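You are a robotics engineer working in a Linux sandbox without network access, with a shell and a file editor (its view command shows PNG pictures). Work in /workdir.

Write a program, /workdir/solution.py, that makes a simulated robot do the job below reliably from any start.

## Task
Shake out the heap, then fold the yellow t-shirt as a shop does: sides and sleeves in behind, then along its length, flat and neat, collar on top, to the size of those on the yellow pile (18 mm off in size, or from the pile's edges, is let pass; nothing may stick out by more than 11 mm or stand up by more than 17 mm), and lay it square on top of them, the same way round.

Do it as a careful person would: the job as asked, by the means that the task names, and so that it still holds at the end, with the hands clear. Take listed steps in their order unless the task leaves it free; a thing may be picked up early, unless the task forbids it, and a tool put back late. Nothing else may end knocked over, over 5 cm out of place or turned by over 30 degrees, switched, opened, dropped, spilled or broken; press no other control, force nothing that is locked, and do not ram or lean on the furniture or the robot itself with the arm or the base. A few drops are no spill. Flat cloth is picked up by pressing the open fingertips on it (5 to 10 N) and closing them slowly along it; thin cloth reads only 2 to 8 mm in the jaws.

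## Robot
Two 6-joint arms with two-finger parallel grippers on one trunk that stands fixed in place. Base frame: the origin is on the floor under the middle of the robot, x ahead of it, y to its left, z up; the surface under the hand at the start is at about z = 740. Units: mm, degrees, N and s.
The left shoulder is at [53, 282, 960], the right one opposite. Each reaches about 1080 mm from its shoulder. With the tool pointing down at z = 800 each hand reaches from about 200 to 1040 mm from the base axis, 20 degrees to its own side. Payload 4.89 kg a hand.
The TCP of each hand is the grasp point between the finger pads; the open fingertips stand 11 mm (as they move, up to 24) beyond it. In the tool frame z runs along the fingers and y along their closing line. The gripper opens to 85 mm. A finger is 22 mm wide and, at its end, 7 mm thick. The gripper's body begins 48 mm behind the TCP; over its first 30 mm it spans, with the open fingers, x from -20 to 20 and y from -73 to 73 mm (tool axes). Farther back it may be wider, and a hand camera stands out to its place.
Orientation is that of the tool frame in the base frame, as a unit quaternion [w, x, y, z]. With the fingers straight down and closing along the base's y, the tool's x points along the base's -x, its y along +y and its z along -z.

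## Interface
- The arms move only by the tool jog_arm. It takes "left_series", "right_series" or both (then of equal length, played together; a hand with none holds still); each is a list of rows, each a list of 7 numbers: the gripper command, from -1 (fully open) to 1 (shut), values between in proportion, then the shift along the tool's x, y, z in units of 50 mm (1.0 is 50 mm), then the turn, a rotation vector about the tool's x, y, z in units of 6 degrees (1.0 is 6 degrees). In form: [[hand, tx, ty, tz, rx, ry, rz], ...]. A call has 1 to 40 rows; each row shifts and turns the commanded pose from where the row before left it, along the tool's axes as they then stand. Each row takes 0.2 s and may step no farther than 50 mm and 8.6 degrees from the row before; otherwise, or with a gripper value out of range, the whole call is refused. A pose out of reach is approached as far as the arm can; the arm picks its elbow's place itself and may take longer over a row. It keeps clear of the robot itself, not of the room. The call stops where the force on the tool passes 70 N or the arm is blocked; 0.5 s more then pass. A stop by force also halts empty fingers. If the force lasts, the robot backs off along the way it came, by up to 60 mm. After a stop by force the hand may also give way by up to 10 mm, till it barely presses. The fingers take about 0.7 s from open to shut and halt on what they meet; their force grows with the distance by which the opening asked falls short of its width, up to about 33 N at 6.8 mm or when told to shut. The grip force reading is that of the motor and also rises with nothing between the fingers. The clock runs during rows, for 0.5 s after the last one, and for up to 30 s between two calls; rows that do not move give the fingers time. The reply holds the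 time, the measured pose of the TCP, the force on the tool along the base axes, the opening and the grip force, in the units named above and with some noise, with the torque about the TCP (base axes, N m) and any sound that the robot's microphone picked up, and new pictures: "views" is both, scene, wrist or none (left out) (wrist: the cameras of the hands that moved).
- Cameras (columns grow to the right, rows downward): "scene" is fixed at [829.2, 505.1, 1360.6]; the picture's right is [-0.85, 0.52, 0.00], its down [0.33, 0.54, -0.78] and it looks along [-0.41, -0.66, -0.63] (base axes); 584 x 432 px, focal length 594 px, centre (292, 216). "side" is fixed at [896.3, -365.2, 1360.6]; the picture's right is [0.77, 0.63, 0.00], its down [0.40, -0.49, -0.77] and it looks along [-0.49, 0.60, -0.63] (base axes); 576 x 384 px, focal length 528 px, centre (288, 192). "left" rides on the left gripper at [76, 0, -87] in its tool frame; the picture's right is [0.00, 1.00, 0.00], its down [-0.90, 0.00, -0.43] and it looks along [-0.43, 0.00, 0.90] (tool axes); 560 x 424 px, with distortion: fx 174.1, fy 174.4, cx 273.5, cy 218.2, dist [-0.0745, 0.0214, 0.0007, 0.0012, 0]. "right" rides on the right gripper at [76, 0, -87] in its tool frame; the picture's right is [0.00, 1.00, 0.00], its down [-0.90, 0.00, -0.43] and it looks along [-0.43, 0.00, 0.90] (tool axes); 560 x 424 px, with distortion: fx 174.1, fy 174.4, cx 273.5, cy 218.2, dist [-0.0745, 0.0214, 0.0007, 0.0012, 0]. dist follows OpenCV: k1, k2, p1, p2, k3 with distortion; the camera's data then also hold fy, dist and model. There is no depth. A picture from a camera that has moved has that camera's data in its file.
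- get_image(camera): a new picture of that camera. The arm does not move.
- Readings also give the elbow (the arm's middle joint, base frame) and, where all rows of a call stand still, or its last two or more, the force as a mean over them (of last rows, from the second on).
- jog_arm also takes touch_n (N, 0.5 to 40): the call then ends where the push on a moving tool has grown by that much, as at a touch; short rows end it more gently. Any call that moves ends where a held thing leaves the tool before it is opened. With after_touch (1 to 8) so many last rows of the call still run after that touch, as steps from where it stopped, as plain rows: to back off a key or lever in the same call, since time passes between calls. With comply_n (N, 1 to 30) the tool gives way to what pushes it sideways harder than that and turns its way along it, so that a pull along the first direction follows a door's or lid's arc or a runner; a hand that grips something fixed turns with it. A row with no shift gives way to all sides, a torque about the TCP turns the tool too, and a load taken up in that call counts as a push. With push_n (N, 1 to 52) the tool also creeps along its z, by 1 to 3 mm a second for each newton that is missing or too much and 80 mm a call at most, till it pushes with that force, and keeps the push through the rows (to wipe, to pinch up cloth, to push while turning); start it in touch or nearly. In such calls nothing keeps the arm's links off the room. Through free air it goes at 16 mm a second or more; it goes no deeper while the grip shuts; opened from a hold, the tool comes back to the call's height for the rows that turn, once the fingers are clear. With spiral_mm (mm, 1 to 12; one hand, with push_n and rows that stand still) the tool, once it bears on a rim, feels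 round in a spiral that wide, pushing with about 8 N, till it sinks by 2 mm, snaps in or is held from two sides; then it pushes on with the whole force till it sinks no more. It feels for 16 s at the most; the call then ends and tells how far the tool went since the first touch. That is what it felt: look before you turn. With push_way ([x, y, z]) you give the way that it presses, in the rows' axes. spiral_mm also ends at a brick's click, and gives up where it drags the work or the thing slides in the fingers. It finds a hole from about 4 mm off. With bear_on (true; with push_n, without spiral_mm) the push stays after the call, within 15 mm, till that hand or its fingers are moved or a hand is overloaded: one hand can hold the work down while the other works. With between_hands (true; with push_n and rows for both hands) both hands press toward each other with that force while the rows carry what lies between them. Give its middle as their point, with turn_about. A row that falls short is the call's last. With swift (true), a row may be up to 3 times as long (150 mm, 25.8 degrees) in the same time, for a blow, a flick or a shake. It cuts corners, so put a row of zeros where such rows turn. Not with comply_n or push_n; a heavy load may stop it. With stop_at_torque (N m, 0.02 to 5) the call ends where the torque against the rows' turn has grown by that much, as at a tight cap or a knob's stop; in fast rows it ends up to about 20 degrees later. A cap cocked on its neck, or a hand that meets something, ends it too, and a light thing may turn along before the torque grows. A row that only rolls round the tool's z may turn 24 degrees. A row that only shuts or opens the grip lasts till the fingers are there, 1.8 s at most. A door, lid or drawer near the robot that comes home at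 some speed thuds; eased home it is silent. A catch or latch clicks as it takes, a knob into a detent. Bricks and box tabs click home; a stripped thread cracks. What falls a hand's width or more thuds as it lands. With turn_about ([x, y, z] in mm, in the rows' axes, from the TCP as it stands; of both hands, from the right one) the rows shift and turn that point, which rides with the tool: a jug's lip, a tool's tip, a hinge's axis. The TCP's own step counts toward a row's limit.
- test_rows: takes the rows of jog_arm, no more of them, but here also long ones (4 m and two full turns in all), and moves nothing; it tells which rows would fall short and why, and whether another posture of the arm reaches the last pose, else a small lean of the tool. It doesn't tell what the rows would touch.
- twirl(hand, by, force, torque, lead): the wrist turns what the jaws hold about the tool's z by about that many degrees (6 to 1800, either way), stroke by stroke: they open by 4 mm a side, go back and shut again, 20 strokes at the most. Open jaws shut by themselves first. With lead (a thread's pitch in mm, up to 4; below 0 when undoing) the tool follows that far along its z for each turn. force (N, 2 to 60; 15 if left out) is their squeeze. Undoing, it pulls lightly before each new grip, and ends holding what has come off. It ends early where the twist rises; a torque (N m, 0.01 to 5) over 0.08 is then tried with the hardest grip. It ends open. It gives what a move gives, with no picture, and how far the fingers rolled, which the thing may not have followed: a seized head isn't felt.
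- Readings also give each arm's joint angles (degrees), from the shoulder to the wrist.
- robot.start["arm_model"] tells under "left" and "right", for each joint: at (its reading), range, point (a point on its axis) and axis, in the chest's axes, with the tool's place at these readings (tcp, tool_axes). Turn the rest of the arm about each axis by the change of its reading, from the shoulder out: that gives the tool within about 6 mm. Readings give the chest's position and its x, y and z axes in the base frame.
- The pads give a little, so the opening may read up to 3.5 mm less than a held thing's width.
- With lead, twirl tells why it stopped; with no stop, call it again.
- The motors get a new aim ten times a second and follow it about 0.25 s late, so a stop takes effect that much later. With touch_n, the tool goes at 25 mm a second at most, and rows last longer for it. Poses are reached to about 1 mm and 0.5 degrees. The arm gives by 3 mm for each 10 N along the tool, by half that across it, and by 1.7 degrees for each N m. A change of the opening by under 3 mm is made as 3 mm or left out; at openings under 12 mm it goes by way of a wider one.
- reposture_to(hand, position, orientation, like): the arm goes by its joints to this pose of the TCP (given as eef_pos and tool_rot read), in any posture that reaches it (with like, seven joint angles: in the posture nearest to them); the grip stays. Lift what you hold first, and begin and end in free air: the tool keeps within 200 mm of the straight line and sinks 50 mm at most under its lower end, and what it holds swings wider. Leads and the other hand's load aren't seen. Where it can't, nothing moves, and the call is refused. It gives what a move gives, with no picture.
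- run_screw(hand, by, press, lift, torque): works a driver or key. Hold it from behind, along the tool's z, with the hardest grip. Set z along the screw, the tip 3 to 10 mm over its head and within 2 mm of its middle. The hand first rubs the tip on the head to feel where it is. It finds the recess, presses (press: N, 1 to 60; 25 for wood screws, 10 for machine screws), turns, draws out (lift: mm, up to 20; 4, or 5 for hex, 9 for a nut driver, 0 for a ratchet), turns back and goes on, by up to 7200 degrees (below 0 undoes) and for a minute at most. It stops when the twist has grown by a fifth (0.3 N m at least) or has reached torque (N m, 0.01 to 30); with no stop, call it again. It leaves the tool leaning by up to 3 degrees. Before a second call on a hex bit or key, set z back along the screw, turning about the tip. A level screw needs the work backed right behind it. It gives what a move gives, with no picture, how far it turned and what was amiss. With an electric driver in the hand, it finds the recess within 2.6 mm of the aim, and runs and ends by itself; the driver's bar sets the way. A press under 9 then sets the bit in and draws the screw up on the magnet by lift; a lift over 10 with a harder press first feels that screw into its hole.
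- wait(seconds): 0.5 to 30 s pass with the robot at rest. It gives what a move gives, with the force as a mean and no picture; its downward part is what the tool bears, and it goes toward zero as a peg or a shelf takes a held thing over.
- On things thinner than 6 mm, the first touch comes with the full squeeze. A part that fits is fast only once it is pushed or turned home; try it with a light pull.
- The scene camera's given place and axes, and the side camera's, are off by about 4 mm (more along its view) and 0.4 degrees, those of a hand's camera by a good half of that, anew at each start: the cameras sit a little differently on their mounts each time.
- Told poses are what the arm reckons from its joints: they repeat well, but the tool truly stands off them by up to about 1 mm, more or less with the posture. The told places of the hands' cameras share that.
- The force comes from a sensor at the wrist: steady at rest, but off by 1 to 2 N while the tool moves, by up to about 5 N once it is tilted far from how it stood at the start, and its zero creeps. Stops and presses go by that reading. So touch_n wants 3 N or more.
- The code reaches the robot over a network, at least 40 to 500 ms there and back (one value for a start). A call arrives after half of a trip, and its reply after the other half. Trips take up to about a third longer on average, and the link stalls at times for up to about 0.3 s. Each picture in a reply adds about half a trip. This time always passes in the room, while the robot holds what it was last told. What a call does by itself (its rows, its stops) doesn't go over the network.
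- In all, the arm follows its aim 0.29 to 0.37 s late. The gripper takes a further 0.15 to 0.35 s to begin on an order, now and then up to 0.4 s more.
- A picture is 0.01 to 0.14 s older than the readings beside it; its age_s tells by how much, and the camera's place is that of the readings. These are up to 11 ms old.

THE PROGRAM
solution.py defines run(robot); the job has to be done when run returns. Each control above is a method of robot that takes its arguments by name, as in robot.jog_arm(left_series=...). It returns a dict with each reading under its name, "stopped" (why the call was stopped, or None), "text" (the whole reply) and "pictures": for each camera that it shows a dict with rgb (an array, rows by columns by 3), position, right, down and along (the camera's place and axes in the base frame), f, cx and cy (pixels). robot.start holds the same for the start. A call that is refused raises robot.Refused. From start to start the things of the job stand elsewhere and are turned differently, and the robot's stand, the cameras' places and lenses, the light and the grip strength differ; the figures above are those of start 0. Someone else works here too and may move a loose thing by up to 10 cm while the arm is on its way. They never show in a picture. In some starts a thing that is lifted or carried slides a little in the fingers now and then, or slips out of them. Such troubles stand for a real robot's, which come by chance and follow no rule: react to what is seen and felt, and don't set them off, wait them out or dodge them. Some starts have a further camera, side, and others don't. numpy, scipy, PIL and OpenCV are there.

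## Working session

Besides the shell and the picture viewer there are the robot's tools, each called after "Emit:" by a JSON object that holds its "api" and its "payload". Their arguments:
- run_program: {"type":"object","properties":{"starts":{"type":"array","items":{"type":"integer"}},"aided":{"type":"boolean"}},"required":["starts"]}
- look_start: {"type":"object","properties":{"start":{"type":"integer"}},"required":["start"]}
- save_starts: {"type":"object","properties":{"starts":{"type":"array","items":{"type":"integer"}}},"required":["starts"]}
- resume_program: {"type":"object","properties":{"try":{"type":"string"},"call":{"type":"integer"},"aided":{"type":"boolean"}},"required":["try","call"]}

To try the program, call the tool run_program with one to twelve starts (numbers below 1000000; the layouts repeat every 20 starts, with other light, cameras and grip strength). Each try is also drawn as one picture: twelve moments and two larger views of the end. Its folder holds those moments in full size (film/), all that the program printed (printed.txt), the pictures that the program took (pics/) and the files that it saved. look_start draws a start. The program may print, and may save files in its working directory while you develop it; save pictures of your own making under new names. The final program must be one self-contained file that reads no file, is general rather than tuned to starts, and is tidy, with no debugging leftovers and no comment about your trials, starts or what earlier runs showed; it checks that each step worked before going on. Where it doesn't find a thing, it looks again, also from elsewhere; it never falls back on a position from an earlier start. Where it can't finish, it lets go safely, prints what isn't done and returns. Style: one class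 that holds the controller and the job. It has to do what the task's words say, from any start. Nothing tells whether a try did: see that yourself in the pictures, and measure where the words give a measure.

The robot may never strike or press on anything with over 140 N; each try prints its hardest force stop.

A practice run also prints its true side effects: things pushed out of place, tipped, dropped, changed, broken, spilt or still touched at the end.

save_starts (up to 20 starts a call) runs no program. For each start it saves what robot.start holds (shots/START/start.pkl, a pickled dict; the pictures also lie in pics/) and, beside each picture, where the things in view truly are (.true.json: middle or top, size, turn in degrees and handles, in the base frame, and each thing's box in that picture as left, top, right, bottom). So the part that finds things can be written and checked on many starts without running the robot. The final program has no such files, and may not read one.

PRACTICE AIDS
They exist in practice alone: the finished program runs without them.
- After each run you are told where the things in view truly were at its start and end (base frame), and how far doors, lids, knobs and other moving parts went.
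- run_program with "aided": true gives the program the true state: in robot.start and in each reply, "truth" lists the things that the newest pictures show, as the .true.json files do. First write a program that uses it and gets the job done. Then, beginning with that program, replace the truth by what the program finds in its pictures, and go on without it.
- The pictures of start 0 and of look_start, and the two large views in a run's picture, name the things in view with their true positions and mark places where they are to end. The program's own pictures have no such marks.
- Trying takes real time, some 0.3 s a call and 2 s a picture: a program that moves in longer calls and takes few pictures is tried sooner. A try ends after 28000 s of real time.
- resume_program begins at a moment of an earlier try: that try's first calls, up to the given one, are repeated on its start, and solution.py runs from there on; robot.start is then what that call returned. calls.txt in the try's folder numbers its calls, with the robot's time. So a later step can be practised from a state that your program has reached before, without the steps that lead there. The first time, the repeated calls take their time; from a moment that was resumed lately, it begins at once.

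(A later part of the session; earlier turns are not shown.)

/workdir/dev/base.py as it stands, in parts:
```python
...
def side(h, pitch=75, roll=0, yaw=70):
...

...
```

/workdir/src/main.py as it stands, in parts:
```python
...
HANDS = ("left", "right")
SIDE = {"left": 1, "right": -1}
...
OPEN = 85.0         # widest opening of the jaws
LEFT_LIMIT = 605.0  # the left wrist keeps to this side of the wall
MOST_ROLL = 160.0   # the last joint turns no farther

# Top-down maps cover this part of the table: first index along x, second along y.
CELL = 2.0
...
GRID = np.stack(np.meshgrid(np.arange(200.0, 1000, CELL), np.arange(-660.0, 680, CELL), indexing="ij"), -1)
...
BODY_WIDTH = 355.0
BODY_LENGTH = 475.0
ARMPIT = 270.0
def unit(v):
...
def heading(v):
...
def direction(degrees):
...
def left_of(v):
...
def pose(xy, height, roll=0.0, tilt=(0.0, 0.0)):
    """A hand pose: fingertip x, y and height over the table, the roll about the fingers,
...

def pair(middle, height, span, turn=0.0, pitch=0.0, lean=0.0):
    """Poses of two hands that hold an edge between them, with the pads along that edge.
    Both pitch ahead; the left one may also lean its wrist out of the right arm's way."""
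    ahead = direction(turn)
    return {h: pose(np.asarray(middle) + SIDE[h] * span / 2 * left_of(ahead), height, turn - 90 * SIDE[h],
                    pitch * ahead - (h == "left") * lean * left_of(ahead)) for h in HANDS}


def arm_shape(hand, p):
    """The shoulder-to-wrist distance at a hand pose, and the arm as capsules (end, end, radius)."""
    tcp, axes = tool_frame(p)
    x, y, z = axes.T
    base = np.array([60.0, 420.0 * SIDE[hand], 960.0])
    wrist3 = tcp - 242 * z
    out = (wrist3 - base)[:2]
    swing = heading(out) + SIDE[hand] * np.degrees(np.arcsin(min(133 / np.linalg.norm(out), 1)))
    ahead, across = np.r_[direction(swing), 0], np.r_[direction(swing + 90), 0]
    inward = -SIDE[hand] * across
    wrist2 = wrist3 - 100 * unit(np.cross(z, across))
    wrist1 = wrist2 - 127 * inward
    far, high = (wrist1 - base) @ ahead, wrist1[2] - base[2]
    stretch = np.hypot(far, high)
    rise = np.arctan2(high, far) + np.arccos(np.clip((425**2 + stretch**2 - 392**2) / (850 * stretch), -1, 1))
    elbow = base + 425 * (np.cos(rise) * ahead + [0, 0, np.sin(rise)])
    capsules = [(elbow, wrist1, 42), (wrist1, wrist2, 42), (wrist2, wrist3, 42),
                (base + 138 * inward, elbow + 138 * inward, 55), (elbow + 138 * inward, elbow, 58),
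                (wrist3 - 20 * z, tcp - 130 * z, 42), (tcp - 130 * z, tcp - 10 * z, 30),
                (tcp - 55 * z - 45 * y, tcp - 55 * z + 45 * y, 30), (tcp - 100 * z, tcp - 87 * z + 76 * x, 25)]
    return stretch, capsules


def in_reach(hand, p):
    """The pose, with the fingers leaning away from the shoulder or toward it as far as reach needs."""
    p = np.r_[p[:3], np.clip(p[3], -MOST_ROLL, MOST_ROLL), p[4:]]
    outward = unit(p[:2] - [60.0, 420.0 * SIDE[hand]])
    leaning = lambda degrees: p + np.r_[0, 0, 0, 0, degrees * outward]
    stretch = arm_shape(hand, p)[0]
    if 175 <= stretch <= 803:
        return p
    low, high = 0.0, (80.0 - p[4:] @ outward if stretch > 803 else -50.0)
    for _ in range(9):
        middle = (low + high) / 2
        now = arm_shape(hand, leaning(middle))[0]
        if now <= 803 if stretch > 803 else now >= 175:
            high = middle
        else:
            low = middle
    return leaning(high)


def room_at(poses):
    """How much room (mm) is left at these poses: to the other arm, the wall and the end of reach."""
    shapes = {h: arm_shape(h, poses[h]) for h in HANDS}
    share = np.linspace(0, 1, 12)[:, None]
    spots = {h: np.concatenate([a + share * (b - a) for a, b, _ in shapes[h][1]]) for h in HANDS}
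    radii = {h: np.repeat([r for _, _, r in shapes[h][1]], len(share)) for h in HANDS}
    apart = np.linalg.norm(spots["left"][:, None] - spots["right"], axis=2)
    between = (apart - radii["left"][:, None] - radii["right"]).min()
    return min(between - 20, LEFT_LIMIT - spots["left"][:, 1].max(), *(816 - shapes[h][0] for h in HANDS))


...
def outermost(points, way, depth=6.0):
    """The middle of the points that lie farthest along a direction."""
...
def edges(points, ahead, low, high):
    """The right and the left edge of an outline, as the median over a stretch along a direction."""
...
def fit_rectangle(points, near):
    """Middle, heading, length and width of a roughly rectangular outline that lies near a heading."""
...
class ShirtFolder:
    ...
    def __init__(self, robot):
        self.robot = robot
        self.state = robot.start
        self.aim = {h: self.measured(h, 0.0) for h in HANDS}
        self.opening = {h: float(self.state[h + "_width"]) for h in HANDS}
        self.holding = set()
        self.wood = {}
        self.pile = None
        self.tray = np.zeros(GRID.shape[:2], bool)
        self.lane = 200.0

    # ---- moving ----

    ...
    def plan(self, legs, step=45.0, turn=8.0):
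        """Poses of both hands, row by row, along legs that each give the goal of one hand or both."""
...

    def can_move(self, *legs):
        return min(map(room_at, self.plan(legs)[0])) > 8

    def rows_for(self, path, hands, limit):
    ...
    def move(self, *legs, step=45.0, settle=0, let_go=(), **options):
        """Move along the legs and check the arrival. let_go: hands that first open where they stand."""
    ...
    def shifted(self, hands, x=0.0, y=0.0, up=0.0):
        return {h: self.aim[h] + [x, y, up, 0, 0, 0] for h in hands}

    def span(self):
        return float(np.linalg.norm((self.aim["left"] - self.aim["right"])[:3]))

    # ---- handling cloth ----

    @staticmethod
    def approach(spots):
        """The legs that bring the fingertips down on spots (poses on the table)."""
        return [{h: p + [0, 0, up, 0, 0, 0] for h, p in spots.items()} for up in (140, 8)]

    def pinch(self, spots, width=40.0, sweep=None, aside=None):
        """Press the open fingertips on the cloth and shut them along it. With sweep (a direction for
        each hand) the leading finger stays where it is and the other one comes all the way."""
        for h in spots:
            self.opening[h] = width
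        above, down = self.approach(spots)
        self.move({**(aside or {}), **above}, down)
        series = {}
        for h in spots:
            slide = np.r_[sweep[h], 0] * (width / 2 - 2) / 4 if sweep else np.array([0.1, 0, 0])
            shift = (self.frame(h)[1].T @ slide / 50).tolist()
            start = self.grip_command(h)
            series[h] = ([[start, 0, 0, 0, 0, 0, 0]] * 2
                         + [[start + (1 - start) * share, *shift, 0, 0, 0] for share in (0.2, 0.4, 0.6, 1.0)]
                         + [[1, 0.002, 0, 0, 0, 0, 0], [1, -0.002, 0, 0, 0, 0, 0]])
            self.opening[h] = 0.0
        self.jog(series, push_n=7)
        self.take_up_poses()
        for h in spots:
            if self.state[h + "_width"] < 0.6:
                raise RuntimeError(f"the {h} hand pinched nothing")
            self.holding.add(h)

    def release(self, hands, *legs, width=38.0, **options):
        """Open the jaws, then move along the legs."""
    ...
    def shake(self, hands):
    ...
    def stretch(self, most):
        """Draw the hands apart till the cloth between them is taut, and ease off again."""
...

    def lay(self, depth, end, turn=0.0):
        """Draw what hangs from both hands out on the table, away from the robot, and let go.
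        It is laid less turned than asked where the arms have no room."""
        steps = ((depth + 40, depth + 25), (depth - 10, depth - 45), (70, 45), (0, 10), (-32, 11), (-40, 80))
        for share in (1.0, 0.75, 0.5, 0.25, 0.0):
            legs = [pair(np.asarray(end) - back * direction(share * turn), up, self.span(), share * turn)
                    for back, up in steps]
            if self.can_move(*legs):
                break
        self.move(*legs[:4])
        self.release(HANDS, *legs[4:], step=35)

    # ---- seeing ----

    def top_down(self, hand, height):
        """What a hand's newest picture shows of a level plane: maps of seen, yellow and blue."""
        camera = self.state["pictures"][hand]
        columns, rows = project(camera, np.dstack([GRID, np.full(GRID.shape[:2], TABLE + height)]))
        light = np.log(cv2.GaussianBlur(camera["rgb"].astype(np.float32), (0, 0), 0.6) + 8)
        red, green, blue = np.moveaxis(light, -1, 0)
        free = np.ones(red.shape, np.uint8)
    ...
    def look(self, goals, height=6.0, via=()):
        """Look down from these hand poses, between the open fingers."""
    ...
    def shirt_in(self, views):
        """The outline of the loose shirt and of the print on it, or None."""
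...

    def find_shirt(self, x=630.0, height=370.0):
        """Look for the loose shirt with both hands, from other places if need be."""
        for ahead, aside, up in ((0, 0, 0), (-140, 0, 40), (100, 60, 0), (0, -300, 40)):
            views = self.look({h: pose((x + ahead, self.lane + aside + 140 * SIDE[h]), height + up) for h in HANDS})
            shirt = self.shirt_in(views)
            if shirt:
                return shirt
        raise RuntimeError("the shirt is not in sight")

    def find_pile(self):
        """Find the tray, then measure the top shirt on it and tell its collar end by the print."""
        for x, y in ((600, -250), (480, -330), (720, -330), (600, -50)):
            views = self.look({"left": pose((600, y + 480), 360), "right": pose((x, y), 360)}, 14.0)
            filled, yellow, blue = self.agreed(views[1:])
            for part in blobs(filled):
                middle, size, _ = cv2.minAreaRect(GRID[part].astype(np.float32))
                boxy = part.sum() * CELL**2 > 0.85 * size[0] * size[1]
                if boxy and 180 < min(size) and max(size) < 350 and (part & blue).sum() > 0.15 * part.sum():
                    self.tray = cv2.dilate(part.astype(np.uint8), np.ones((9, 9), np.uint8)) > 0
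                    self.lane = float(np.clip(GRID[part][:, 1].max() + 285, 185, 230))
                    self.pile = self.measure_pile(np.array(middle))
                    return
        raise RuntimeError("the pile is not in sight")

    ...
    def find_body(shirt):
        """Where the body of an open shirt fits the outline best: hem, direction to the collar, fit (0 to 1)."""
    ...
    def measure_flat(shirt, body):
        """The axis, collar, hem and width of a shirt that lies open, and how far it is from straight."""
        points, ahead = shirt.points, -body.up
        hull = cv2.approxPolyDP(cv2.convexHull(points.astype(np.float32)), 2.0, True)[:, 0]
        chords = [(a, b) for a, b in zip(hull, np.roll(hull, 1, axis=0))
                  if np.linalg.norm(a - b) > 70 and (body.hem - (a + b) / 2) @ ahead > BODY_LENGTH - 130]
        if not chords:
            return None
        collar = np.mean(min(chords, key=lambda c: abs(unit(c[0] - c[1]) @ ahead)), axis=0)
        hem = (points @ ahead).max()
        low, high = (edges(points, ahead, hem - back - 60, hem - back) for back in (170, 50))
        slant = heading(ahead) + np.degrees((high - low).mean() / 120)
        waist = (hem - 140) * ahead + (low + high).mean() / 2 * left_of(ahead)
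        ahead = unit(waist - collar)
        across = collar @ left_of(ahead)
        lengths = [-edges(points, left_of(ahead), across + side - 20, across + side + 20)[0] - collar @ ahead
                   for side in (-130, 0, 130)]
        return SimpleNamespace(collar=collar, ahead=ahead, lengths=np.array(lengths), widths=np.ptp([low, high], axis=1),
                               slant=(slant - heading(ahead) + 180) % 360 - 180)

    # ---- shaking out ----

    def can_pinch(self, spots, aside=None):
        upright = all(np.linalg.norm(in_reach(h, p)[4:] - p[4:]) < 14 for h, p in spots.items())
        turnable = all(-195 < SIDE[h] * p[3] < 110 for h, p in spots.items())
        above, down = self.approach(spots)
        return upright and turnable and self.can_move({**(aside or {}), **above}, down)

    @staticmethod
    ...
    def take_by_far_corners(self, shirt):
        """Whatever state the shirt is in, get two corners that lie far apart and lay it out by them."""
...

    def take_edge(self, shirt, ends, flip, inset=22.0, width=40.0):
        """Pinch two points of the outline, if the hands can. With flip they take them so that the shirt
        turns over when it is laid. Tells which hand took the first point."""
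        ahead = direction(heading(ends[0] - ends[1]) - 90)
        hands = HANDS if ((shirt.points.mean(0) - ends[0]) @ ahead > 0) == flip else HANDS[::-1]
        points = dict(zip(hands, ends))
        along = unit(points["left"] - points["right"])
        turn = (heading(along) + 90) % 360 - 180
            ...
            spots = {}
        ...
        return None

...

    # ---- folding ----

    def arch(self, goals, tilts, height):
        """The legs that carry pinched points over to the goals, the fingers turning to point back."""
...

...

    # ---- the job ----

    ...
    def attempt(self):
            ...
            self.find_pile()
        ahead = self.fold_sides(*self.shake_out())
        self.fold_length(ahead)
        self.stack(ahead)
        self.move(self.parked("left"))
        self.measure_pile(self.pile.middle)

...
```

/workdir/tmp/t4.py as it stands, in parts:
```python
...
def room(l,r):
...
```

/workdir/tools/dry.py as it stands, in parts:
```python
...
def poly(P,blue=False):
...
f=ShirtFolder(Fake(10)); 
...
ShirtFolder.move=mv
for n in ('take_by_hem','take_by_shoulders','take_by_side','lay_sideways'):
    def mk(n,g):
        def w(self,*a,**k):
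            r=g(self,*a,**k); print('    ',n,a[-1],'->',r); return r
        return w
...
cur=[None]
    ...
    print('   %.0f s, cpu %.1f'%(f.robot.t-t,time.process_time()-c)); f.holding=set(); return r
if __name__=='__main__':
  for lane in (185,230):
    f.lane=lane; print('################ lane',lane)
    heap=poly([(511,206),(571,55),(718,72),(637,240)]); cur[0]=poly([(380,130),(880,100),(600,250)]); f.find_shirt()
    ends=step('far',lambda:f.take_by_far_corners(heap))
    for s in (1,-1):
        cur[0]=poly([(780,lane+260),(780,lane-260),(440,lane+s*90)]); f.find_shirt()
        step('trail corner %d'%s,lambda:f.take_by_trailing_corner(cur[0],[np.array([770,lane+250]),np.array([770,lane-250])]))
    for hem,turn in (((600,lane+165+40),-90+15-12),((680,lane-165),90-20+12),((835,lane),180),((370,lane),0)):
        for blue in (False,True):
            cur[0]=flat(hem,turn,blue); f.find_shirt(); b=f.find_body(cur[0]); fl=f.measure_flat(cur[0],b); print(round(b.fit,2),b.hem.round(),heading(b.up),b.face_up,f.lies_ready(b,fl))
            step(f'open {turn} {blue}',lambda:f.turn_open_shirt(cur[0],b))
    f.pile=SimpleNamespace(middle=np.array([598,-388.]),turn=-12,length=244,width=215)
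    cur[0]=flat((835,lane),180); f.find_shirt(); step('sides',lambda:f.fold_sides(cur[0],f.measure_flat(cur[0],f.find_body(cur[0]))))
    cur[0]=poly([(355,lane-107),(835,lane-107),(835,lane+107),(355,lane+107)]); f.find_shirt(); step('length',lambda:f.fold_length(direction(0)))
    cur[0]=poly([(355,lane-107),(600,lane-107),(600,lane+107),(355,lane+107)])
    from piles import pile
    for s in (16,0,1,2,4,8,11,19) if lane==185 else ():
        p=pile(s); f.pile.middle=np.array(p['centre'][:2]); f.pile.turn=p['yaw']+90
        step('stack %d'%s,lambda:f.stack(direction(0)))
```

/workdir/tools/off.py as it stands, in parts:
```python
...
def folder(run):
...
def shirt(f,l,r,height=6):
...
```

```bash
cd /workdir && cp src/main.py dev/main_v2.py && grep -h -A1 "> fold_side" runs/019_start{8,10,15,17}/log.txt | grep pinch | cut -c1-100; cat > tmp/ofl.py <<'EOF'
import sys; sys.path.insert(0,'tools')
from off import *
for run,pics in (('16',(53,94,116)),('18',(54,94,116,126)),('8',(53,65,128)),('10',(54,)),('11',(53,66,126,136)),('13',(51,64)),('19',(52,113,124)),('14',(42,55,66,122)),('9',(53,)),('12',(52,106,117)),('15',(52,)),('17',(40,))):
    r='runs/019_start'+run; f=folder(r)
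    for n in pics:
        f.tray[:]=False
        s=shirt(f,f'{r}/pics/{n:03d}_left.png',f'{r}/pics/{n:03d}_right.png'); b=f.find_body(s); fl=f.measure_flat(s,b)
        if fl:
            out=(s.points-fl.collar)@left_of(fl.ahead)
            print(run,n,'fit %.2f'%b.fit,'up' if b.face_up else 'DOWN','hd %.0f'%heading(fl.ahead),fl.collar.round(),fl.lengths.round(),fl.widths.round(),'sl %.1f'%fl.slant,'tips %.0f %.0f'%(out.max(),-out.min()),'area',(out>185).sum()*4,(out<-185).sum()*4,len(out)*4)
        else: print(run,n,'fit %.2f'%b.fit,None)
EOF
python3 tmp/ofl.py
```

```text
[t=205 c56] < pinch None w 3.5 4.3 aim [821.0, 336.0, 2.0] [482.0, 363.0, 6.0] 
[t=222 c61] < pinch None w 3.5 3.2 aim [843.0, 43.0, 2.0] [507.0, -55.0, 3.0] 
[t=383 c105] < pinch None w 3.2 3.5 aim [817.0, 335.0, 4.0] [539.0, 352.0, 6.0] 
[t=398 c110] < pinch None w 4.1 3.5 aim [815.0, 61.0, 3.0] [528.0, 2.0, 3.0] 
[t=175 c47] < pinch None w 3.3 4.4 aim [826.0, 330.0, 3.0] [515.0, 362.0, 5.0] 
[t=192 c52] < pinch None w 3.0 4.8 aim [838.0, 41.0, 2.0] [489.0, -5.0, 4.0] 
[t=168 c46] < pinch None w 2.5 2.5 aim [802.0, 335.0, 3.0] [486.0, 398.0, 4.0] 
[t=183 c51] < pinch None w 3.7 2.5 aim [814.0, 44.0, 2.0] [537.0, 3.0, 3.0] 
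[t=136 c36] < pinch None w 4.1 3.7 aim [797.0, 320.0, 2.0] [488.0, 384.0, 5.0] 
[t=152 c41] < pinch None w 3.1 4.1 aim [808.0, 35.0, 3.0] [510.0, -34.0, 3.0] 
16 53 fit 0.70 up hd 152 [846. 161.] [277. 422. 388.] [398. 289.] sl -3.4 tips 231 177 area 10668 0 137756
16 94 fit 0.92 DOWN hd 89 [624. -42.] [472. 457. 458.] [336. 317.] sl 4.1 tips 269 267 area 6628 7012 164432
16 116 fit 0.84 up hd -61 [541. 377.] [425. 462. 457.] [305. 320.] sl -13.4 tips 216 207 area 2732 796 148272
18 54 fit 0.71 DOWN hd 26 [411.  65.] [431. 449. 398.] [278. 281.] sl -9.9 tips 208 190 area 1656 64 122864
18 94 fit 0.96 DOWN hd 87 [617. -38.] [470. 457. 452.] [338. 338.] sl 1.4 tips 264 250 area 7132 4268 164592
18 116 fit 0.92 up hd -71 [581. 414.] [472. 474. 478.] [331. 323.] sl -1.8 tips 187 263 area 32 6584 160372
18 126 fit 0.85 up hd -107 [767. 448.] [490. 482. 476.] [315. 306.] sl 1.8 tips 185 265 area 8 6760 158160
8 53 fit 0.87 DOWN hd 70 [564. -39.] [407. 463. 414.] [342. 312.] sl 25.8 tips 198 285 area 292 7736 143976
8 65 fit 0.97 up hd 92 [636. -63.] [480. 476. 464.] [336. 337.] sl 3.1 tips 257 249 area 6356 5424 170344
8 128 fit 0.92 up hd 94 [654. -57.] [454. 442. 450.] [340. 329.] sl -0.4 tips 268 227 area 7352 2808 157220
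10 54 fit 0.95 up hd 94 [657. -67.] [479. 466. 456.] [340. 338.] sl 0.4 tips 274 230 area 7504 2948 165400
11 53 fit 0.97 up hd 57 [532.  23.] [475. 458. 447.] [347. 345.] sl 1.2 tips 264 239 area 7168 4724 166096
11 66 fit 0.99 up hd 94 [656. -68.] [474. 466. 459.] [343. 344.] sl 1.2 tips 267 235 area 7360 4864 169844
11 126 fit 0.96 up hd 56 [526.  15.] [461. 453. 453.] [350. 330.] sl 2.2 tips 268 244 area 7448 5312 165012
11 136 fit 0.97 up hd 94 [653. -70.] [474. 462. 463.] [348. 343.] sl -1.6 tips 274 243 area 8420 5508 170904
13 51 fit 0.85 up hd 57 [533.  38.] [447. 434. 402.] [336. 313.] sl -1.0 tips 273 239 area 7476 4240 152520
13 64 fit 0.97 up hd 94 [641. -25.] [474. 465. 460.] [344. 340.] sl 0.7 tips 267 258 area 7464 7624 171448
19 52 fit 0.96 up hd 89 [616. -44.] [478. 461. 449.] [343. 335.] sl 2.1 tips 268 268 area 6848 7508 168776
19 113 fit 0.73 up hd 52 [531.   5.] [465. 415. 362.] [328. 290.] sl -3.2 tips 270 244 area 7560 5780 145588
19 124 fit 0.88 up hd 92 [646. -76.] [471. 441. 421.] [320. 327.] sl 5.6 tips 265 242 area 7152 5364 157368
14 42 fit 0.76 None
14 55 fit 0.90 DOWN hd -79 [600. 432.] [382. 449. 422.] [338. 343.] sl -25.5 tips 268 206 area 6080 784 137880
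14 66 fit 0.95 up hd -88 [634. 431.] [452. 466. 472.] [336. 335.] sl -5.5 tips 257 259 area 6540 6120 167156
14 122 fit 0.72 up hd 162 [845. 143.] [391. 394. 280.] [350. 270.] sl -9.5 tips 190 233 area 368 5136 124204
9 53 fit 0.86 up hd -91 [661. 419.] [460. 450. 444.] [325. 301.] sl -1.5 tips 249 267 area 4760 7216 156656
12 52 fit 0.92 up hd 90 [630. -46.] [477. 447. 434.] [333. 335.] sl 4.8 tips 263 232 area 7020 3600 159708
12 106 fit 0.90 up hd -65 [563. 368.] [435. 445. 429.] [326. 339.] sl -9.3 tips 210 214 area 2060 1436 149696
12 117 fit 0.83 up hd -110 [780. 385.] [469. 473. 431.] [307. 329.] sl 0.6 tips 164 268 area 0 7780 151092
15 52 fit 0.93 up hd 90 [629. -43.] [468. 442. 422.] [349. 343.] sl 2.8 tips 267 269 area 6644 7292 161888
17 40 fit 0.82 None
```

```bash
cd /workdir && python3 - <<'EOF'
s=open('src/main.py').read()
def between(a,b): return s[s.index(a):s.index(b)]
def swap(a,b,new):
    global s
    s=s.replace(between(a,b),new)

s=s.replace('''LEFT_LIMIT = 605.0  # the left wrist keeps to this side of the wall
MOST_ROLL = 160.0   # the last joint turns no farther
''','''LEFT_LIMIT = 605.0  # the left wrist keeps to this side of the wall
MOST_ROLL = 168.0   # the last joint turns no farther
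FOLD_X = 625.0      # the shirt is folded lying sideways, this far from the robot
''')
swap('def pair(middle','def arm_shape(','''def pair(middle, height, span, turn=0.0, pitch=0.0, leans=(0.0, 0.0)):
    """Poses of two hands that hold an edge between them, with the pads along that edge.
    Both pitch ahead, and each leans its wrist away from the other one."""
    ahead = direction(turn)
    return {h: pose(np.asarray(middle) + SIDE[h] * span / 2 * left_of(ahead), height, turn - 90 * SIDE[h],
                    pitch * ahead - SIDE[h] * lean * left_of(ahead)) for h, lean in zip(HANDS, leans)}


def arm_heading(hand, point):
    """Where an arm points when its wrist stands over a point."""
    out = point[:2] - [60.0, 420.0 * SIDE[hand]]
    return heading(out) + SIDE[hand] * np.degrees(np.arcsin(min(133 / np.linalg.norm(out), 1)))


''')
s=s.replace('''    out = (wrist3 - base)[:2]
    swing = heading(out) + SIDE[hand] * np.degrees(np.arcsin(min(133 / np.linalg.norm(out), 1)))
''','''    swing = arm_heading(hand, wrist3)
''')
s=s.replace('''    p = np.r_[p[:3], np.clip(p[3], -MOST_ROLL, MOST_ROLL), p[4:]]
''','''    swing = arm_heading(hand, p[:2] - 266 * np.sin(np.radians(p[4:])))
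    p = np.r_[p[:3], np.clip(p[3], swing - MOST_ROLL, swing + MOST_ROLL), p[4:]]
''')
s=s.replace('''        self.lane = 200.0

''','''        self.clear = -90.0  # the table is free to the left of this y
        self.lane = 200.0

''')
s=s.replace('''    def can_move(self, *legs):
        return min(map(room_at, self.plan(legs)[0])) > 8
''','''    def room_along(self, legs):
        return min(map(room_at, self.plan(legs)[0]))

    def roomy(self, choices, enough=12.0):
        """The first of several ways (lists of legs) that leaves the arms room, or else the roomiest."""
        tried = []
        for legs in choices:
            tried.append((self.room_along(legs), legs))
            if tried[-1][0] >= enough:
                break
        return max(tried, key=lambda t: t[0])[1]
''')
swap('    def lay(self, depth','    # ---- seeing ----','''    def lay(self, depth, end, turn=0.0):
        """Draw what hangs from both hands out on the table, away from the robot, and let go.
        It is laid less turned than asked where the arms have no room."""
        steps = ((depth + 40, depth + 25), (depth - 10, depth - 45), (70, 45), (0, 10), (-32, 11), (-40, 80))
        legs = self.roomy([pair(np.asarray(end) - back * direction(share * turn), up, self.span(), share * turn)
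                           for back, up in steps] for share in (1.0, 0.75, 0.5, 0.25, 0.0))
        self.move(*legs[:4])
        self.release(HANDS, *legs[4:], step=35)

''')
swap('    def find_shirt(self','    def find_pile(','''    def find_shirt(self):
        """Look for the loose shirt with both hands, from other places if need be."""
        for ahead, aside, up in ((0, 0, 0), (-140, 0, 40), (100, 60, 0), (0, -300, 40)):
            views = self.look({h: pose((630 + ahead, self.lane + aside + 140 * SIDE[h]), 370 + up) for h in HANDS})
            shirt = self.shirt_in(views)
            if shirt:
                return shirt
        raise RuntimeError("the shirt is not in sight")

    def look_at_folded(self, middle, height):
        """Look from over two opposite corners, so that thick edges show at their true places."""
        views = self.look({h: pose(middle + [70 + 100 * SIDE[h], 130 * SIDE[h]], height) for h in HANDS}, 12.0)
        return self.shirt_in(views) or self.find_shirt()

''')
s=s.replace('''                    self.lane = float(np.clip(GRID[part][:, 1].max() + 285, 185, 230))
''','''                    self.clear = float(np.clip(GRID[part][:, 1].max() + 45, -80, 20))
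                    self.lane = float(np.clip(self.clear + 240, 185, 230))
''')
swap('        return SimpleNamespace(collar=collar','    # ---- shaking out ----','''        out = (points - collar) @ left_of(ahead)
        return SimpleNamespace(collar=collar, ahead=ahead, lengths=np.array(lengths), widths=np.ptp([low, high], axis=1),
                               slant=(slant - heading(ahead) + 180) % 360 - 180,
                               sleeves=np.array([(side * out > BODY_WIDTH / 2 + 8).sum() * CELL**2 for side in (1, -1)]))

''')
s=s.replace('''        turnable = all(-195 < SIDE[h] * p[3] < 110 for h, p in spots.items())
        above, down = self.approach(spots)
        return upright and turnable and self.can_move({**(aside or {}), **above}, down)
''','''        turnable = all(abs(in_reach(h, p)[3] - p[3]) < 15 for h, p in spots.items())
        above, down = self.approach(spots)
        return upright and turnable and self.room_along([{**(aside or {}), **above}, down]) > 12
''')
swap('    def take_edge(self','    # ---- folding ----','''    def take_side(self, shirt, corner, sleeve, flip, scoop):
        """Pinch a hem corner and a sleeve, if the hands can, and lay the shirt out sideways by them.
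        With flip it turns over. With scoop the fingers take up the very edge, which leaves no crease."""
        inward = direction(heading(corner - sleeve) - 90)
        hands = HANDS if ((shirt.points.mean(0) - corner) @ inward > 0) == flip else HANDS[::-1]
        inward *= np.sign((shirt.points.mean(0) - corner) @ inward)
        points = dict(zip(hands, (corner, sleeve)))
        along = unit(points["left"] - points["right"])
        turn = (heading(along) + 90) % 360 - 180
        for h, point in points.items():
            into = unit(shirt.points[np.linalg.norm(shirt.points - point, axis=1) < 50].mean(0) - point)
            points[h] = point + (14 * inward + 20 * (into @ along) * along if scoop else 22 * into)
        for leans in ((0, 0), (0, 20), (20, 0), (20, 20), (0, -20), (0, 35)):
            spots = {h: pose(points[h], 0, turn - 90 * SIDE[h], -SIDE[h] * lean * along) for h, lean in zip(HANDS, leans)}
            if self.can_pinch(spots):
                break
        else:
            return False
        self.pinch(spots, *((32, dict.fromkeys(HANDS, inward)) if scoop else (40,)))
        self.lift_pair(550, slack=70)
        self.shake(HANDS)
        if hands[0] == "left":
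            self.lay(490, (FOLD_X + 190, self.clear + 305), 13)
        else:
            self.lay(490, (FOLD_X + 190, self.clear + 10 + self.span() / 2), -13)
        return True

    def lift_pair(self, height, slack):
        """Lift what both hands hold till it hangs in front of the robot, and stretch it."""
        span = self.span()
        middle = (self.aim["left"] + self.aim["right"])[:2] / 2
        turn = (heading(self.aim["left"] - self.aim["right"]) + 90) % 360 - 180
        goal = np.array([500.0, self.lane])
        self.move(*self.roomy([self.shifted(HANDS, up=70)] + [
            pair(middle + share * (goal - middle), 70 + share**0.6 * (height - 70), span, turn * (1 - share**lag))
            for share in (0.33, 0.67, 1.0)] for lag in (2.0, 1.0, 0.5)))
        self.stretch(min(slack, 540 - span))

    def take_by_trailing_corner(self, shirt, ends):
        """From a shirt laid out by far corners, take the corner that trails and its neighbour."""
        tip = outermost(shirt.points, np.array([-1.0, 0.0]))
        ends = [outermost(shirt.points[np.linalg.norm(shirt.points - e, axis=1) < 120], unit([0.5, SIDE[h]]))
                for h, e in zip(HANDS, ends)]
        end = min(ends, key=lambda e: np.linalg.norm(e - tip))
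        sleeve_trails = (ends[0] + ends[1])[0] / 2 - tip[0] > 280
        return self.take_side(shirt, *((end, tip) if sleeve_trails else (tip, end)), flip=True, scoop=False)

    def turn_over(self, shirt, body):
        """Turn an open shirt over by its nearer side, which trailed and so lies smoother."""
        top = shirt.points[(shirt.points - body.hem) @ body.up > ARMPIT + 40]
        sides = [(corner, outermost(top, side * left_of(body.up))) for corner, side in zip(body.corners, (1, -1))]
        sides.sort(key=lambda ends: ends[0][0] + ends[1][0])
        return any(self.take_side(shirt, *ends, flip=flip, scoop=self.scoops(body)) for flip in (True, False) for ends in sides)

    def scoops(self, body):
        return body.fit > 0.8

    def lies_ready(self, body, flat, lenience):
        """Face down, flat and straight, with both sleeves spread, where the hands can fold it."""
        if not flat or body.face_up or body.fit < 0.9 - 0.02 * lenience:
            return False
        middle = flat.collar + BODY_LENGTH / 2 * flat.ahead
        return (abs(flat.ahead[0]) < 0.25 and abs(middle[0] - FOLD_X) < 50 and abs(middle[1] - self.clear - 240) < 50
                and flat.lengths.min() > BODY_LENGTH - 32 - 6 * lenience and np.ptp(flat.lengths) < 32 + 6 * lenience
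                and flat.widths.min() > BODY_WIDTH - 30 - 5 * lenience and abs(flat.slant) < 5 + lenience
                and flat.sleeves.min() > 4000 - 700 * lenience)

    def shake_out(self):
        """Work the shirt, step by step, from whatever state it is in till it lies ready to be folded."""
        ends, sideways = None, False
        for step in range(16):
            shirt = self.find_shirt()
            body = self.find_body(shirt)
            if body.fit > (0.62 if sideways else 0.72):
                flat = self.measure_flat(shirt, body)
                if self.lies_ready(body, flat, step // 4):
                    return shirt, flat
                sideways = self.turn_over(shirt, body)
            else:
                sideways = bool(ends) and self.take_by_trailing_corner(shirt, ends)
            ends = None if sideways else self.take_by_far_corners(shirt)
        raise RuntimeError("the shirt would not lie flat")

''')
swap('    def arch(self','    # ---- the job ----','''    def arch(self, goals, tilt, height):
        """The legs that carry pinched points over to the goals, the fingers turning to point back,
        and two more that draw the fingers out beyond."""
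        legs = [{} for _ in range(10)]
        for h, goal in goals.items():
            start = self.aim[h]
            way = goal - start[:2]
            onward = unit(way)
            lean = start[4:] @ left_of(onward) * left_of(onward)
            for leg, angle in zip(legs, np.linspace(0, np.pi, 9)[1:]):
                up = 0.39 * np.linalg.norm(way) * np.sin(angle) + height * min(1, 2 * angle / np.pi)
                leg[h] = pose(start[:2] + way * (1 - np.cos(angle)) / 2, up, start[3], lean - onward * tilt * angle / np.pi)
            legs[8][h] = legs[7][h] + np.r_[24 * onward, 12, 0, 0, 0]
            legs[9][h] = legs[7][h] + np.r_[36 * onward, 100, 0, 0, 0]
        return legs

    def fold_over(self, goals, tilt, height):
        """Carry the pinched edge over to the goals and let go."""
        legs = self.roomy(self.arch(goals, tilt - less, height) for less in (0, 15, 30, 45))
        self.move(*legs[:8], step=35)
        self.release(HANDS, *legs[8:], width=26, step=30)

    def fold_side(self, shirt, flat, side):
        """Fold a side in, by its sleeve and its hem corner."""
        outward = side * left_of(flat.ahead)
        along, out = (shirt.points - flat.collar) @ flat.ahead, (shirt.points - flat.collar) @ outward
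        sleeve = outermost(shirt.points[(along > 90) & (along < 165)], outward, 5.0) - 12 * outward
        hem = flat.lengths[1 + side]
        corner = flat.collar + (hem - 24) * flat.ahead + (out[abs(along - hem + 28) < 12].max() - 13) * outward
        turn = heading(outward * np.sign(outward[0]))
        points = dict(zip(HANDS, sorted((sleeve, corner), key=lambda p: -p[1])))
        self.pinch({h: pose(points[h], 0, turn - 90 * SIDE[h]) for h in HANDS}, 31, dict.fromkeys(HANDS, -outward))
        goals = {}
        for h in HANDS:
            held = self.aim[h][:2]
            goals[h] = held - outward * (2 * ((held - flat.collar) @ outward - self.pile.width / 2) + 17)
        self.fold_over(goals, 50, 20)

    def side_errors(self, shirt, flat):
        """How far the right and the left edge lie outside the pile's width, from the chest to the hem."""
        at = flat.collar @ flat.ahead
        found = np.array([edges(shirt.points, flat.ahead, at + s - 12, at + s + 12) for s in (60, 140, 240, 330, 415)])
        return ((found - flat.collar @ left_of(flat.ahead)) * [-1, 1] - self.pile.width / 2).T

    def fold_sides(self, shirt, flat):
        middle = flat.collar + BODY_LENGTH / 2 * flat.ahead
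        self.fold_side(shirt, flat, 1)
        shirt = self.find_shirt()
        self.side_errors(shirt, flat)
        self.fold_side(shirt, flat, -1)
        shirt = self.look_at_folded(middle, 330)
        self.side_errors(shirt, flat)
        return shirt

    def end_points(self, shirt, ahead, inset):
        """Two points on the end of the folded shirt, this far in from its sides: the left one first."""
        end = (shirt.points @ ahead).max()
        right, left = edges(shirt.points, ahead, end - 60, end - 25)
        return [across * left_of(ahead) - edges(shirt.points, left_of(ahead), across - 10, across + 10)[0] * ahead
                for across in (left - inset, right + inset)]

    def pinch_end(self, points, ahead, rolls, bite, tilt=0.0):
        """Scoop up all the layers at two points of an end (for the left and the right hand)."""
        width = bite + 6
        apart = unit(points[0] - points[1])
        spots = self.roomy((self.approach({
            h: pose(point - (bite - width / 2) * ahead, 0, roll, -tilt * ahead - SIDE[h] * lean * apart)
            for h, point, roll in zip(HANDS, points, rolls)}) for lean in (10, 15, 20, 25)), 25)[1]
        self.pinch(spots, width, dict.fromkeys(HANDS, -ahead))

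    def fold_length(self, shirt, ahead):
        """Bring the hem over to the shoulders, with the left hand at the farther corner."""
        collar = np.percentile(shirt.points @ ahead, 0.1)
        middle = edges(shirt.points, ahead, collar + 50, collar + 200).mean() * left_of(ahead)
        away = left_of(ahead) * np.sign(left_of(ahead)[0])
        self.pinch_end(sorted(self.end_points(shirt, ahead, 28), key=lambda p: -p[0]), ahead, [heading(away)] * 2, 32)
        along = 2 * (collar + self.pile.length) - np.mean([self.aim[h][:2] @ ahead for h in HANDS])
        self.fold_over({h: along * ahead + middle + SIDE[h] * self.span() / 2 * away for h in HANDS}, 30, 24)
        return middle + (collar + self.pile.length / 2) * ahead

    # ---- stacking ----

    def measure_packet(self, middle, ahead):
        shirt = self.look_at_folded(middle, 250)
        packet = fit_rectangle(shirt.points, heading(ahead))
        packet.grips = self.end_points(shirt, direction(packet.turn), 27)
        return packet

    def stack(self, packet):
        """Take the folded shirt by its fold, let it hang and lay it on the pile, collar on top."""
        ahead = direction(packet.turn)
        self.pinch_end(packet.grips, ahead, [packet.turn - 90 * SIDE[h] for h in HANDS], 36, tilt=6)
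        span = self.span()
        held = (self.aim["left"] + self.aim["right"])[:2] / 2
        off_middle = (held - packet.middle) @ left_of(ahead)
        lift = ((10, 55, 1), (90, 185, 1), (100, 290, 1), (100, 310, 0.5), (100, 310, 0))
        self.move(*self.roomy(([pair(held - back * ahead, up, span, share * packet.turn, 0, (share * lean,) * 2)
                                for back, up, share in lift] for lean in (12, 18, 25)), 25), step=35)
        pile, way = self.pile, direction(self.pile.turn)
        end = 24 - packet.length / 2
        steps = ((225, 300, 0.6), (212, 255, 0.6), (160, 203, 0.6), (50, 98, 0.8), (0, 60, 1), (-25, 90, 1), (-30, 150, 0.5))
        legs = self.roomy([pair(pile.middle + (end + along) * way + off_middle * left_of(way), up, span, pile.turn,
                                share * pitch, (lean, 0)) for along, up, share in steps]
                          for pitch, lean in ((25, 0), (25, 15), (18, 25), (10, 25), (0, 25)))
        self.move(legs[0], step=40, settle=2)
        self.move(*legs[1:5], step=25)
        self.release(HANDS, *legs[5:], step=25)

''')
s=s.replace('''        ahead = self.fold_sides(*self.shake_out())
        self.fold_length(ahead)
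        self.stack(ahead)
''','''        shirt, flat = self.shake_out()
        middle = self.fold_length(self.fold_sides(shirt, flat), flat.ahead)
        self.stack(self.measure_packet(middle, flat.ahead))
''')
open('src/main.py','w').write(s)

d=open('tools/dry.py').read()
d=d.replace("('take_by_hem','take_by_shoulders','take_by_side','lay_sideways')","('take_side',)").replace("print('    ',n,a[-1],'->',r)","print('    ',n,k,'->',r)").replace("if r<5:","if r<12:")
d=d[:d.index("if __name__")]+'''if __name__=='__main__':
  for clear in (-80,-8):
    f.clear=clear; lane=f.lane=float(np.clip(clear+240,185,230)); print('################ lane',lane)
    heap=poly([(511,206),(571,55),(718,72),(637,240)]); cur[0]=poly([(380,130),(880,100),(600,250)]); f.find_shirt()
    ends=step('far',lambda:f.take_by_far_corners(heap))
    for s in (1,-1):
        cur[0]=poly([(780,lane+260),(780,lane-260),(440,lane+s*90)]); f.find_shirt()
        step('trail corner %d'%s,lambda:f.take_by_trailing_corner(cur[0],[np.array([770,lane+250]),np.array([770,lane-250])]))
    for hem,turn in (((625,clear+480),-90),((625,clear),90),((835,lane),180),((370,lane),0)):
        cur[0]=flat(hem,turn,False); f.find_shirt(); b=f.find_body(cur[0]); fl=f.measure_flat(cur[0],b); print(round(b.fit,2),b.hem.round(),heading(b.up),b.face_up,f.lies_ready(b,fl,0),fl.sleeves)
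        step(f'open {turn}',lambda:f.turn_over(cur[0],b))
    f.pile=SimpleNamespace(middle=np.array([598,-388.]),turn=-12,length=244,width=215)
    from piles import pile
    for hem,turn in (((600,clear+490),-82),((660,clear+490),-98),((600,clear),82),((660,clear),98)):
        print('#### fold',hem,turn); up=direction(turn); hem=np.array(hem,float); L=left_of(up)
        cur[0]=flat(hem,turn); f.find_shirt(); fl=f.measure_flat(cur[0],f.find_body(cur[0])); step('sides',lambda:f.fold_sides(cur[0],fl))
        cur[0]=poly([hem+107*L,hem-107*L,hem+480*up-107*L,hem+480*up+107*L]); mid=step('length',lambda:f.fold_length(cur[0],fl.ahead))
        cur[0]=poly([hem+236*up+107*L,hem+236*up-107*L,hem+480*up-107*L,hem+480*up+107*L])
        for s in (16,11) if clear<-50 else (14,):
            p=pile(s); f.pile.middle=np.array(p['centre'][:2]); f.pile.turn=p['yaw']+90
            step('stack %d'%s,lambda:f.stack(f.measure_packet(hem+358*up,fl.ahead)))
'''
open('tools/dry.py','w').write(d)
EOF
timeout 550 python3 tools/dry.py 2>&1 | cut -c1-170 | grep -v "^   [0-9]* s, cpu 0"
```

```text
################ lane 185.0
== far
   64 s, cpu 2.0
== trail corner 1
     take_side {'flip': True, 'scoop': False} -> True
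== trail corner -1
     take_side {'flip': True, 'scoop': False} -> True
1.0 [625. 401.] -90.00000000000001 False True [6044. 5920.]
== open -90
     take_side {'flip': True, 'scoop': True} -> True
1.0 [625. -82.] 90.0 False True [6112. 6028.]
== open 90
     take_side {'flip': True, 'scoop': True} -> True
1.0 [837. 185.] 180.0 False False [6028. 5984.]
== open 180
     take_side {'flip': True, 'scoop': True} -> True
1.0 [368. 185.] 0.0 False False [5976. 6056.]
== open 0
     take_side {'flip': True, 'scoop': True} -> True
#### fold (600, 410) -82
== sides
   33 s, cpu 1.6
== length
== stack 16
  room -22 {'left': [553.0, 152.0, 16.0, 8.0, 26.0, -2.0], 'right': [714.0, 175.0, 16.0, 188.0, -24.0, -9.0]}
  ERR there is no room for the next move
== stack 11
  room -22 {'left': [553.0, 152.0, 16.0, 8.0, 26.0, -2.0], 'right': [714.0, 175.0, 16.0, 188.0, -24.0, -9.0]}
  ERR there is no room for the next move
#### fold (660, 410) -98
== sides
   34 s, cpu 1.2
== length
== stack 16
  room 11 {'left': [546.0, 175.0, 16.0, -8.0, 24.0, -9.0], 'right': [707.0, 152.0, 16.0, 172.0, -26.0, -2.0]}
   27 s, cpu 1.1
== stack 11
  room 11 {'left': [546.0, 175.0, 16.0, -8.0, 24.0, -9.0], 'right': [707.0, 152.0, 16.0, 172.0, -26.0, -2.0]}
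  room -2 {'left': [289.0, -293.0, 150.0, -74.0, 7.0, -24.0], 'right': [334.0, -450.0, 150.0, 106.0, 0.0, 0.0]}
   27 s, cpu 1.3
#### fold (600, -80) 82
== sides
== length
  room 5 {'left': [746.0, 383.0, 124.0, -9.0, -8.0, 16.0], 'right': [588.0, 407.0, 124.0, -9.0, 12.0, 13.0]}
   13 s, cpu 1.0
== stack 16
  room -2 {'left': [651.0, 366.0, 310.0, -90.0, 0.0, -0.0], 'right': [651.0, 203.0, 310.0, 90.0, 0.0, -0.0]}
   29 s, cpu 1.3
== stack 11
  room -2 {'left': [651.0, 366.0, 310.0, -90.0, 0.0, -0.0], 'right': [651.0, 203.0, 310.0, 90.0, 0.0, -0.0]}
  room -2 {'left': [289.0, -293.0, 150.0, -74.0, 7.0, -24.0], 'right': [334.0, -450.0, 150.0, 106.0, 0.0, 0.0]}
   30 s, cpu 1.6
#### fold (660, -80) 98
== sides
   34 s, cpu 1.0
== length
== stack 16
   28 s, cpu 1.0
== stack 11
  room -2 {'left': [289.0, -294.0, 150.0, -74.0, 7.0, -24.0], 'right': [334.0, -450.0, 150.0, 106.0, 0.0, 0.0]}
   29 s, cpu 1.2
################ lane 230.0
== far
  room 11 {'left': [810.0, 500.0, 80.0, -90.0, 0.0, 0.0], 'right': [810.0, -40.0, 80.0, 90.0, 0.0, 0.0]}
   65 s, cpu 2.0
== trail corner 1
  room 10 {'left': [815.0, 501.0, 10.0, -90.0, 0.0, 0.0], 'right': [815.0, 93.0, 10.0, 90.0, 0.0, 0.0]}
  room 8 {'left': [855.0, 501.0, 80.0, -90.0, 0.0, 0.0], 'right': [855.0, 93.0, 80.0, 90.0, 0.0, 0.0]}
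     take_side {'flip': True, 'scoop': False} -> True
   24 s, cpu 1.3
== trail corner -1
     take_side {'flip': True, 'scoop': False} -> True
1.0 [625. 473.] -90.00000000000001 False True [6044. 5920.]
== open -90
  room 9 {'left': [815.0, 502.0, 10.0, -90.0, 0.0, 0.0], 'right': [815.0, 92.0, 10.0, 90.0, 0.0, 0.0]}
  room 7 {'left': [855.0, 502.0, 80.0, -90.0, 0.0, 0.0], 'right': [855.0, 92.0, 80.0, 90.0, 0.0, 0.0]}
     take_side {'flip': True, 'scoop': True} -> True
   22 s, cpu 1.0
1.0 [625. -10.] 90.0 False True [6112. 6028.]
== open 90
     take_side {'flip': True, 'scoop': True} -> True
1.0 [837. 230.] 180.0 False False [6056. 6104.]
== open 180
     take_side {'flip': True, 'scoop': True} -> True
   25 s, cpu 1.1
1.0 [368. 230.] 0.0 False False [6092. 6084.]
== open 0
     take_side {'flip': True, 'scoop': True} -> False
  room 10 {'left': [815.0, 501.0, 10.0, -90.0, 0.0, 0.0], 'right': [815.0, 93.0, 10.0, 90.0, 0.0, 0.0]}
  room 8 {'left': [855.0, 501.0, 80.0, -90.0, 0.0, 0.0], 'right': [855.0, 93.0, 80.0, 90.0, 0.0, 0.0]}
     take_side {'flip': True, 'scoop': True} -> True
   24 s, cpu 1.4
#### fold (600, 482) -82
== sides
   33 s, cpu 1.1
== length
== stack 14
  room -19 {'left': [553.0, 224.0, 16.0, 8.0, 26.0, -2.0], 'right': [714.0, 247.0, 16.0, 188.0, -24.0, -9.0]}
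   27 s, cpu 1.3
#### fold (660, 482) -98
== sides
   34 s, cpu 1.0
== length
== stack 14
  room 11 {'left': [546.0, 247.0, 16.0, -8.0, 24.0, -9.0], 'right': [707.0, 224.0, 16.0, 172.0, -26.0, -2.0]}
   26 s, cpu 1.3
#### fold (600, -8) 82
== sides
== length
  room 3 {'left': [741.0, 419.0, 24.0, -9.0, -8.0, 16.0], 'right': [583.0, 443.0, 24.0, -9.0, 12.0, 13.0]}
   13 s, cpu 1.1
== stack 14
  room -1 {'left': [651.0, 438.0, 310.0, -90.0, 0.0, -0.0], 'right': [651.0, 275.0, 310.0, 90.0, 0.0, -0.0]}
   28 s, cpu 1.2
#### fold (660, -8) 98
== sides
== length
== stack 14
```

```bash
cd /workdir && python3 - <<'EOF'
s=open('src/main.py').read()
def between(a,b): return s[s.index(a):s.index(b)]
def swap(a,b,new):
    global s
    s=s.replace(between(a,b),new)
s=s.replace("LEFT_LIMIT = 605.0","LEFT_LIMIT = 620.0")
s=s.replace("*(816 - shapes[h][0] for h in HANDS))","*(3 * (816 - shapes[h][0]) for h in HANDS))")
swap('    @staticmethod\n    def approach(spots)','    def pinch(self','''    @staticmethod
    def approach(spots, aside=None):
        """The legs that bring the fingertips down on spots (poses on the table) while another hand goes
        aside. Where the hands are to stand close, the right one comes in from its own side."""
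        close = len(spots) == 2 and abs(spots["left"][1] - spots["right"][1]) < 120
        steps = ((140, -130), (80, 0), (8, 0)) if close else ((140, 0), (8, 0))
        legs = [{h: p + [0, y * (h == "right"), up, 0, 0, 0] for h, p in spots.items()} for up, y in steps]
        legs[0].update(aside or {})
        return legs

''')
s=s.replace('''        above, down = self.approach(spots)
        self.move({**(aside or {}), **above}, down)
''','''        self.move(*self.approach(spots, aside))
''')
s=s.replace('''        above, down = self.approach(spots)
        return upright and turnable and self.room_along([{**(aside or {}), **above}, down]) > 12
''','''        return upright and turnable and self.room_along(self.approach(spots, aside)) > 12
''')
swap('        spots = self.roomy((self.approach({','    def fold_length(','''        for lean in (10, 15, 20):
            spots = {h: pose(point - (bite - width / 2) * ahead, 0, roll, -tilt * ahead - SIDE[h] * lean * apart)
                     for h, point, roll in zip(HANDS, points, rolls)}
            if self.room_along(self.approach(spots)) > 25:
                break
        self.pinch(spots, width, dict.fromkeys(HANDS, -ahead))

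''')
swap('        lift = ((10, 55, 1)','        pile, way = self.pile','''        hanging = held - 100 * ahead
        lift = ((held - 10 * ahead, 55, 1), (held - 90 * ahead, 185, 1), (hanging, 290, 1),
                ((hanging + [600, 60]) / 2, 310, 0.5), ((600, 60), 310, 0))
        self.move(*self.roomy(([pair(place, up, span, share * packet.turn, 0, (share * lean,) * 2)
                                for place, up, share in lift] for lean in (12, 18, 25)), 25), step=35)
''')
open('src/main.py','w').write(s)
EOF
sed -i 's/if r<12:/if r<20:/' tools/dry.py; timeout 550 python3 tools/dry.py 2>&1 | cut -c1-170 | grep -E -B1 "room|ERR|!!|Error|####" | grep -v "s, cpu" | grep -v "^--"
```

```text
################ lane 185.0
#### fold (600, 410) -82
== stack 11
  room -2 {'left': [289.0, -294.0, 150.0, -74.0, 7.0, -24.0], 'right': [334.0, -450.0, 150.0, 106.0, 0.0, 0.0]}
#### fold (660, 410) -98
== length
  room 14 {'left': [678.0, -41.0, 24.0, -9.0, -6.0, 31.0], 'right': [519.0, -17.0, 24.0, -9.0, 19.0, 28.0]}
== stack 11
  room -2 {'left': [289.0, -293.0, 150.0, -74.0, 7.0, -24.0], 'right': [334.0, -450.0, 150.0, 106.0, 0.0, 0.0]}
#### fold (600, -80) 82
== length
  room 5 {'left': [746.0, 383.0, 124.0, -9.0, -8.0, 16.0], 'right': [588.0, 407.0, 124.0, -9.0, 12.0, 13.0]}
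== stack 16
  room -2 {'left': [600.0, 141.0, 310.0, -90.0, 0.0, -0.0], 'right': [600.0, -21.0, 310.0, 90.0, 0.0, -0.0]}
== stack 11
  room -2 {'left': [600.0, 141.0, 310.0, -90.0, 0.0, -0.0], 'right': [600.0, -21.0, 310.0, 90.0, 0.0, -0.0]}
  room -2 {'left': [289.0, -293.0, 150.0, -74.0, 7.0, -24.0], 'right': [334.0, -450.0, 150.0, 106.0, 0.0, 0.0]}
#### fold (660, -80) 98
== stack 11
  room -2 {'left': [289.0, -294.0, 150.0, -74.0, 7.0, -24.0], 'right': [334.0, -450.0, 150.0, 106.0, 0.0, 0.0]}
################ lane 230.0
== open 180
  room 19 {'left': [861.0, 408.0, 10.0, -103.0, 0.0, -0.0], 'right': [769.0, 7.0, 10.0, 77.0, 0.0, 0.0]}
#### fold (600, 482) -82
#### fold (660, 482) -98
== length
  room 15 {'left': [678.0, 31.0, 24.0, -9.0, -6.0, 31.0], 'right': [519.0, 55.0, 24.0, -9.0, 25.0, 27.0]}
#### fold (600, -8) 82
== length
  room 3 {'left': [741.0, 419.0, 24.0, -9.0, -8.0, 16.0], 'right': [583.0, 443.0, 24.0, -9.0, 12.0, 13.0]}
== stack 14
  room -1 {'left': [600.0, 141.0, 310.0, -90.0, 0.0, -0.0], 'right': [600.0, -21.0, 310.0, 90.0, 0.0, -0.0]}
#### fold (660, -8) 98
```

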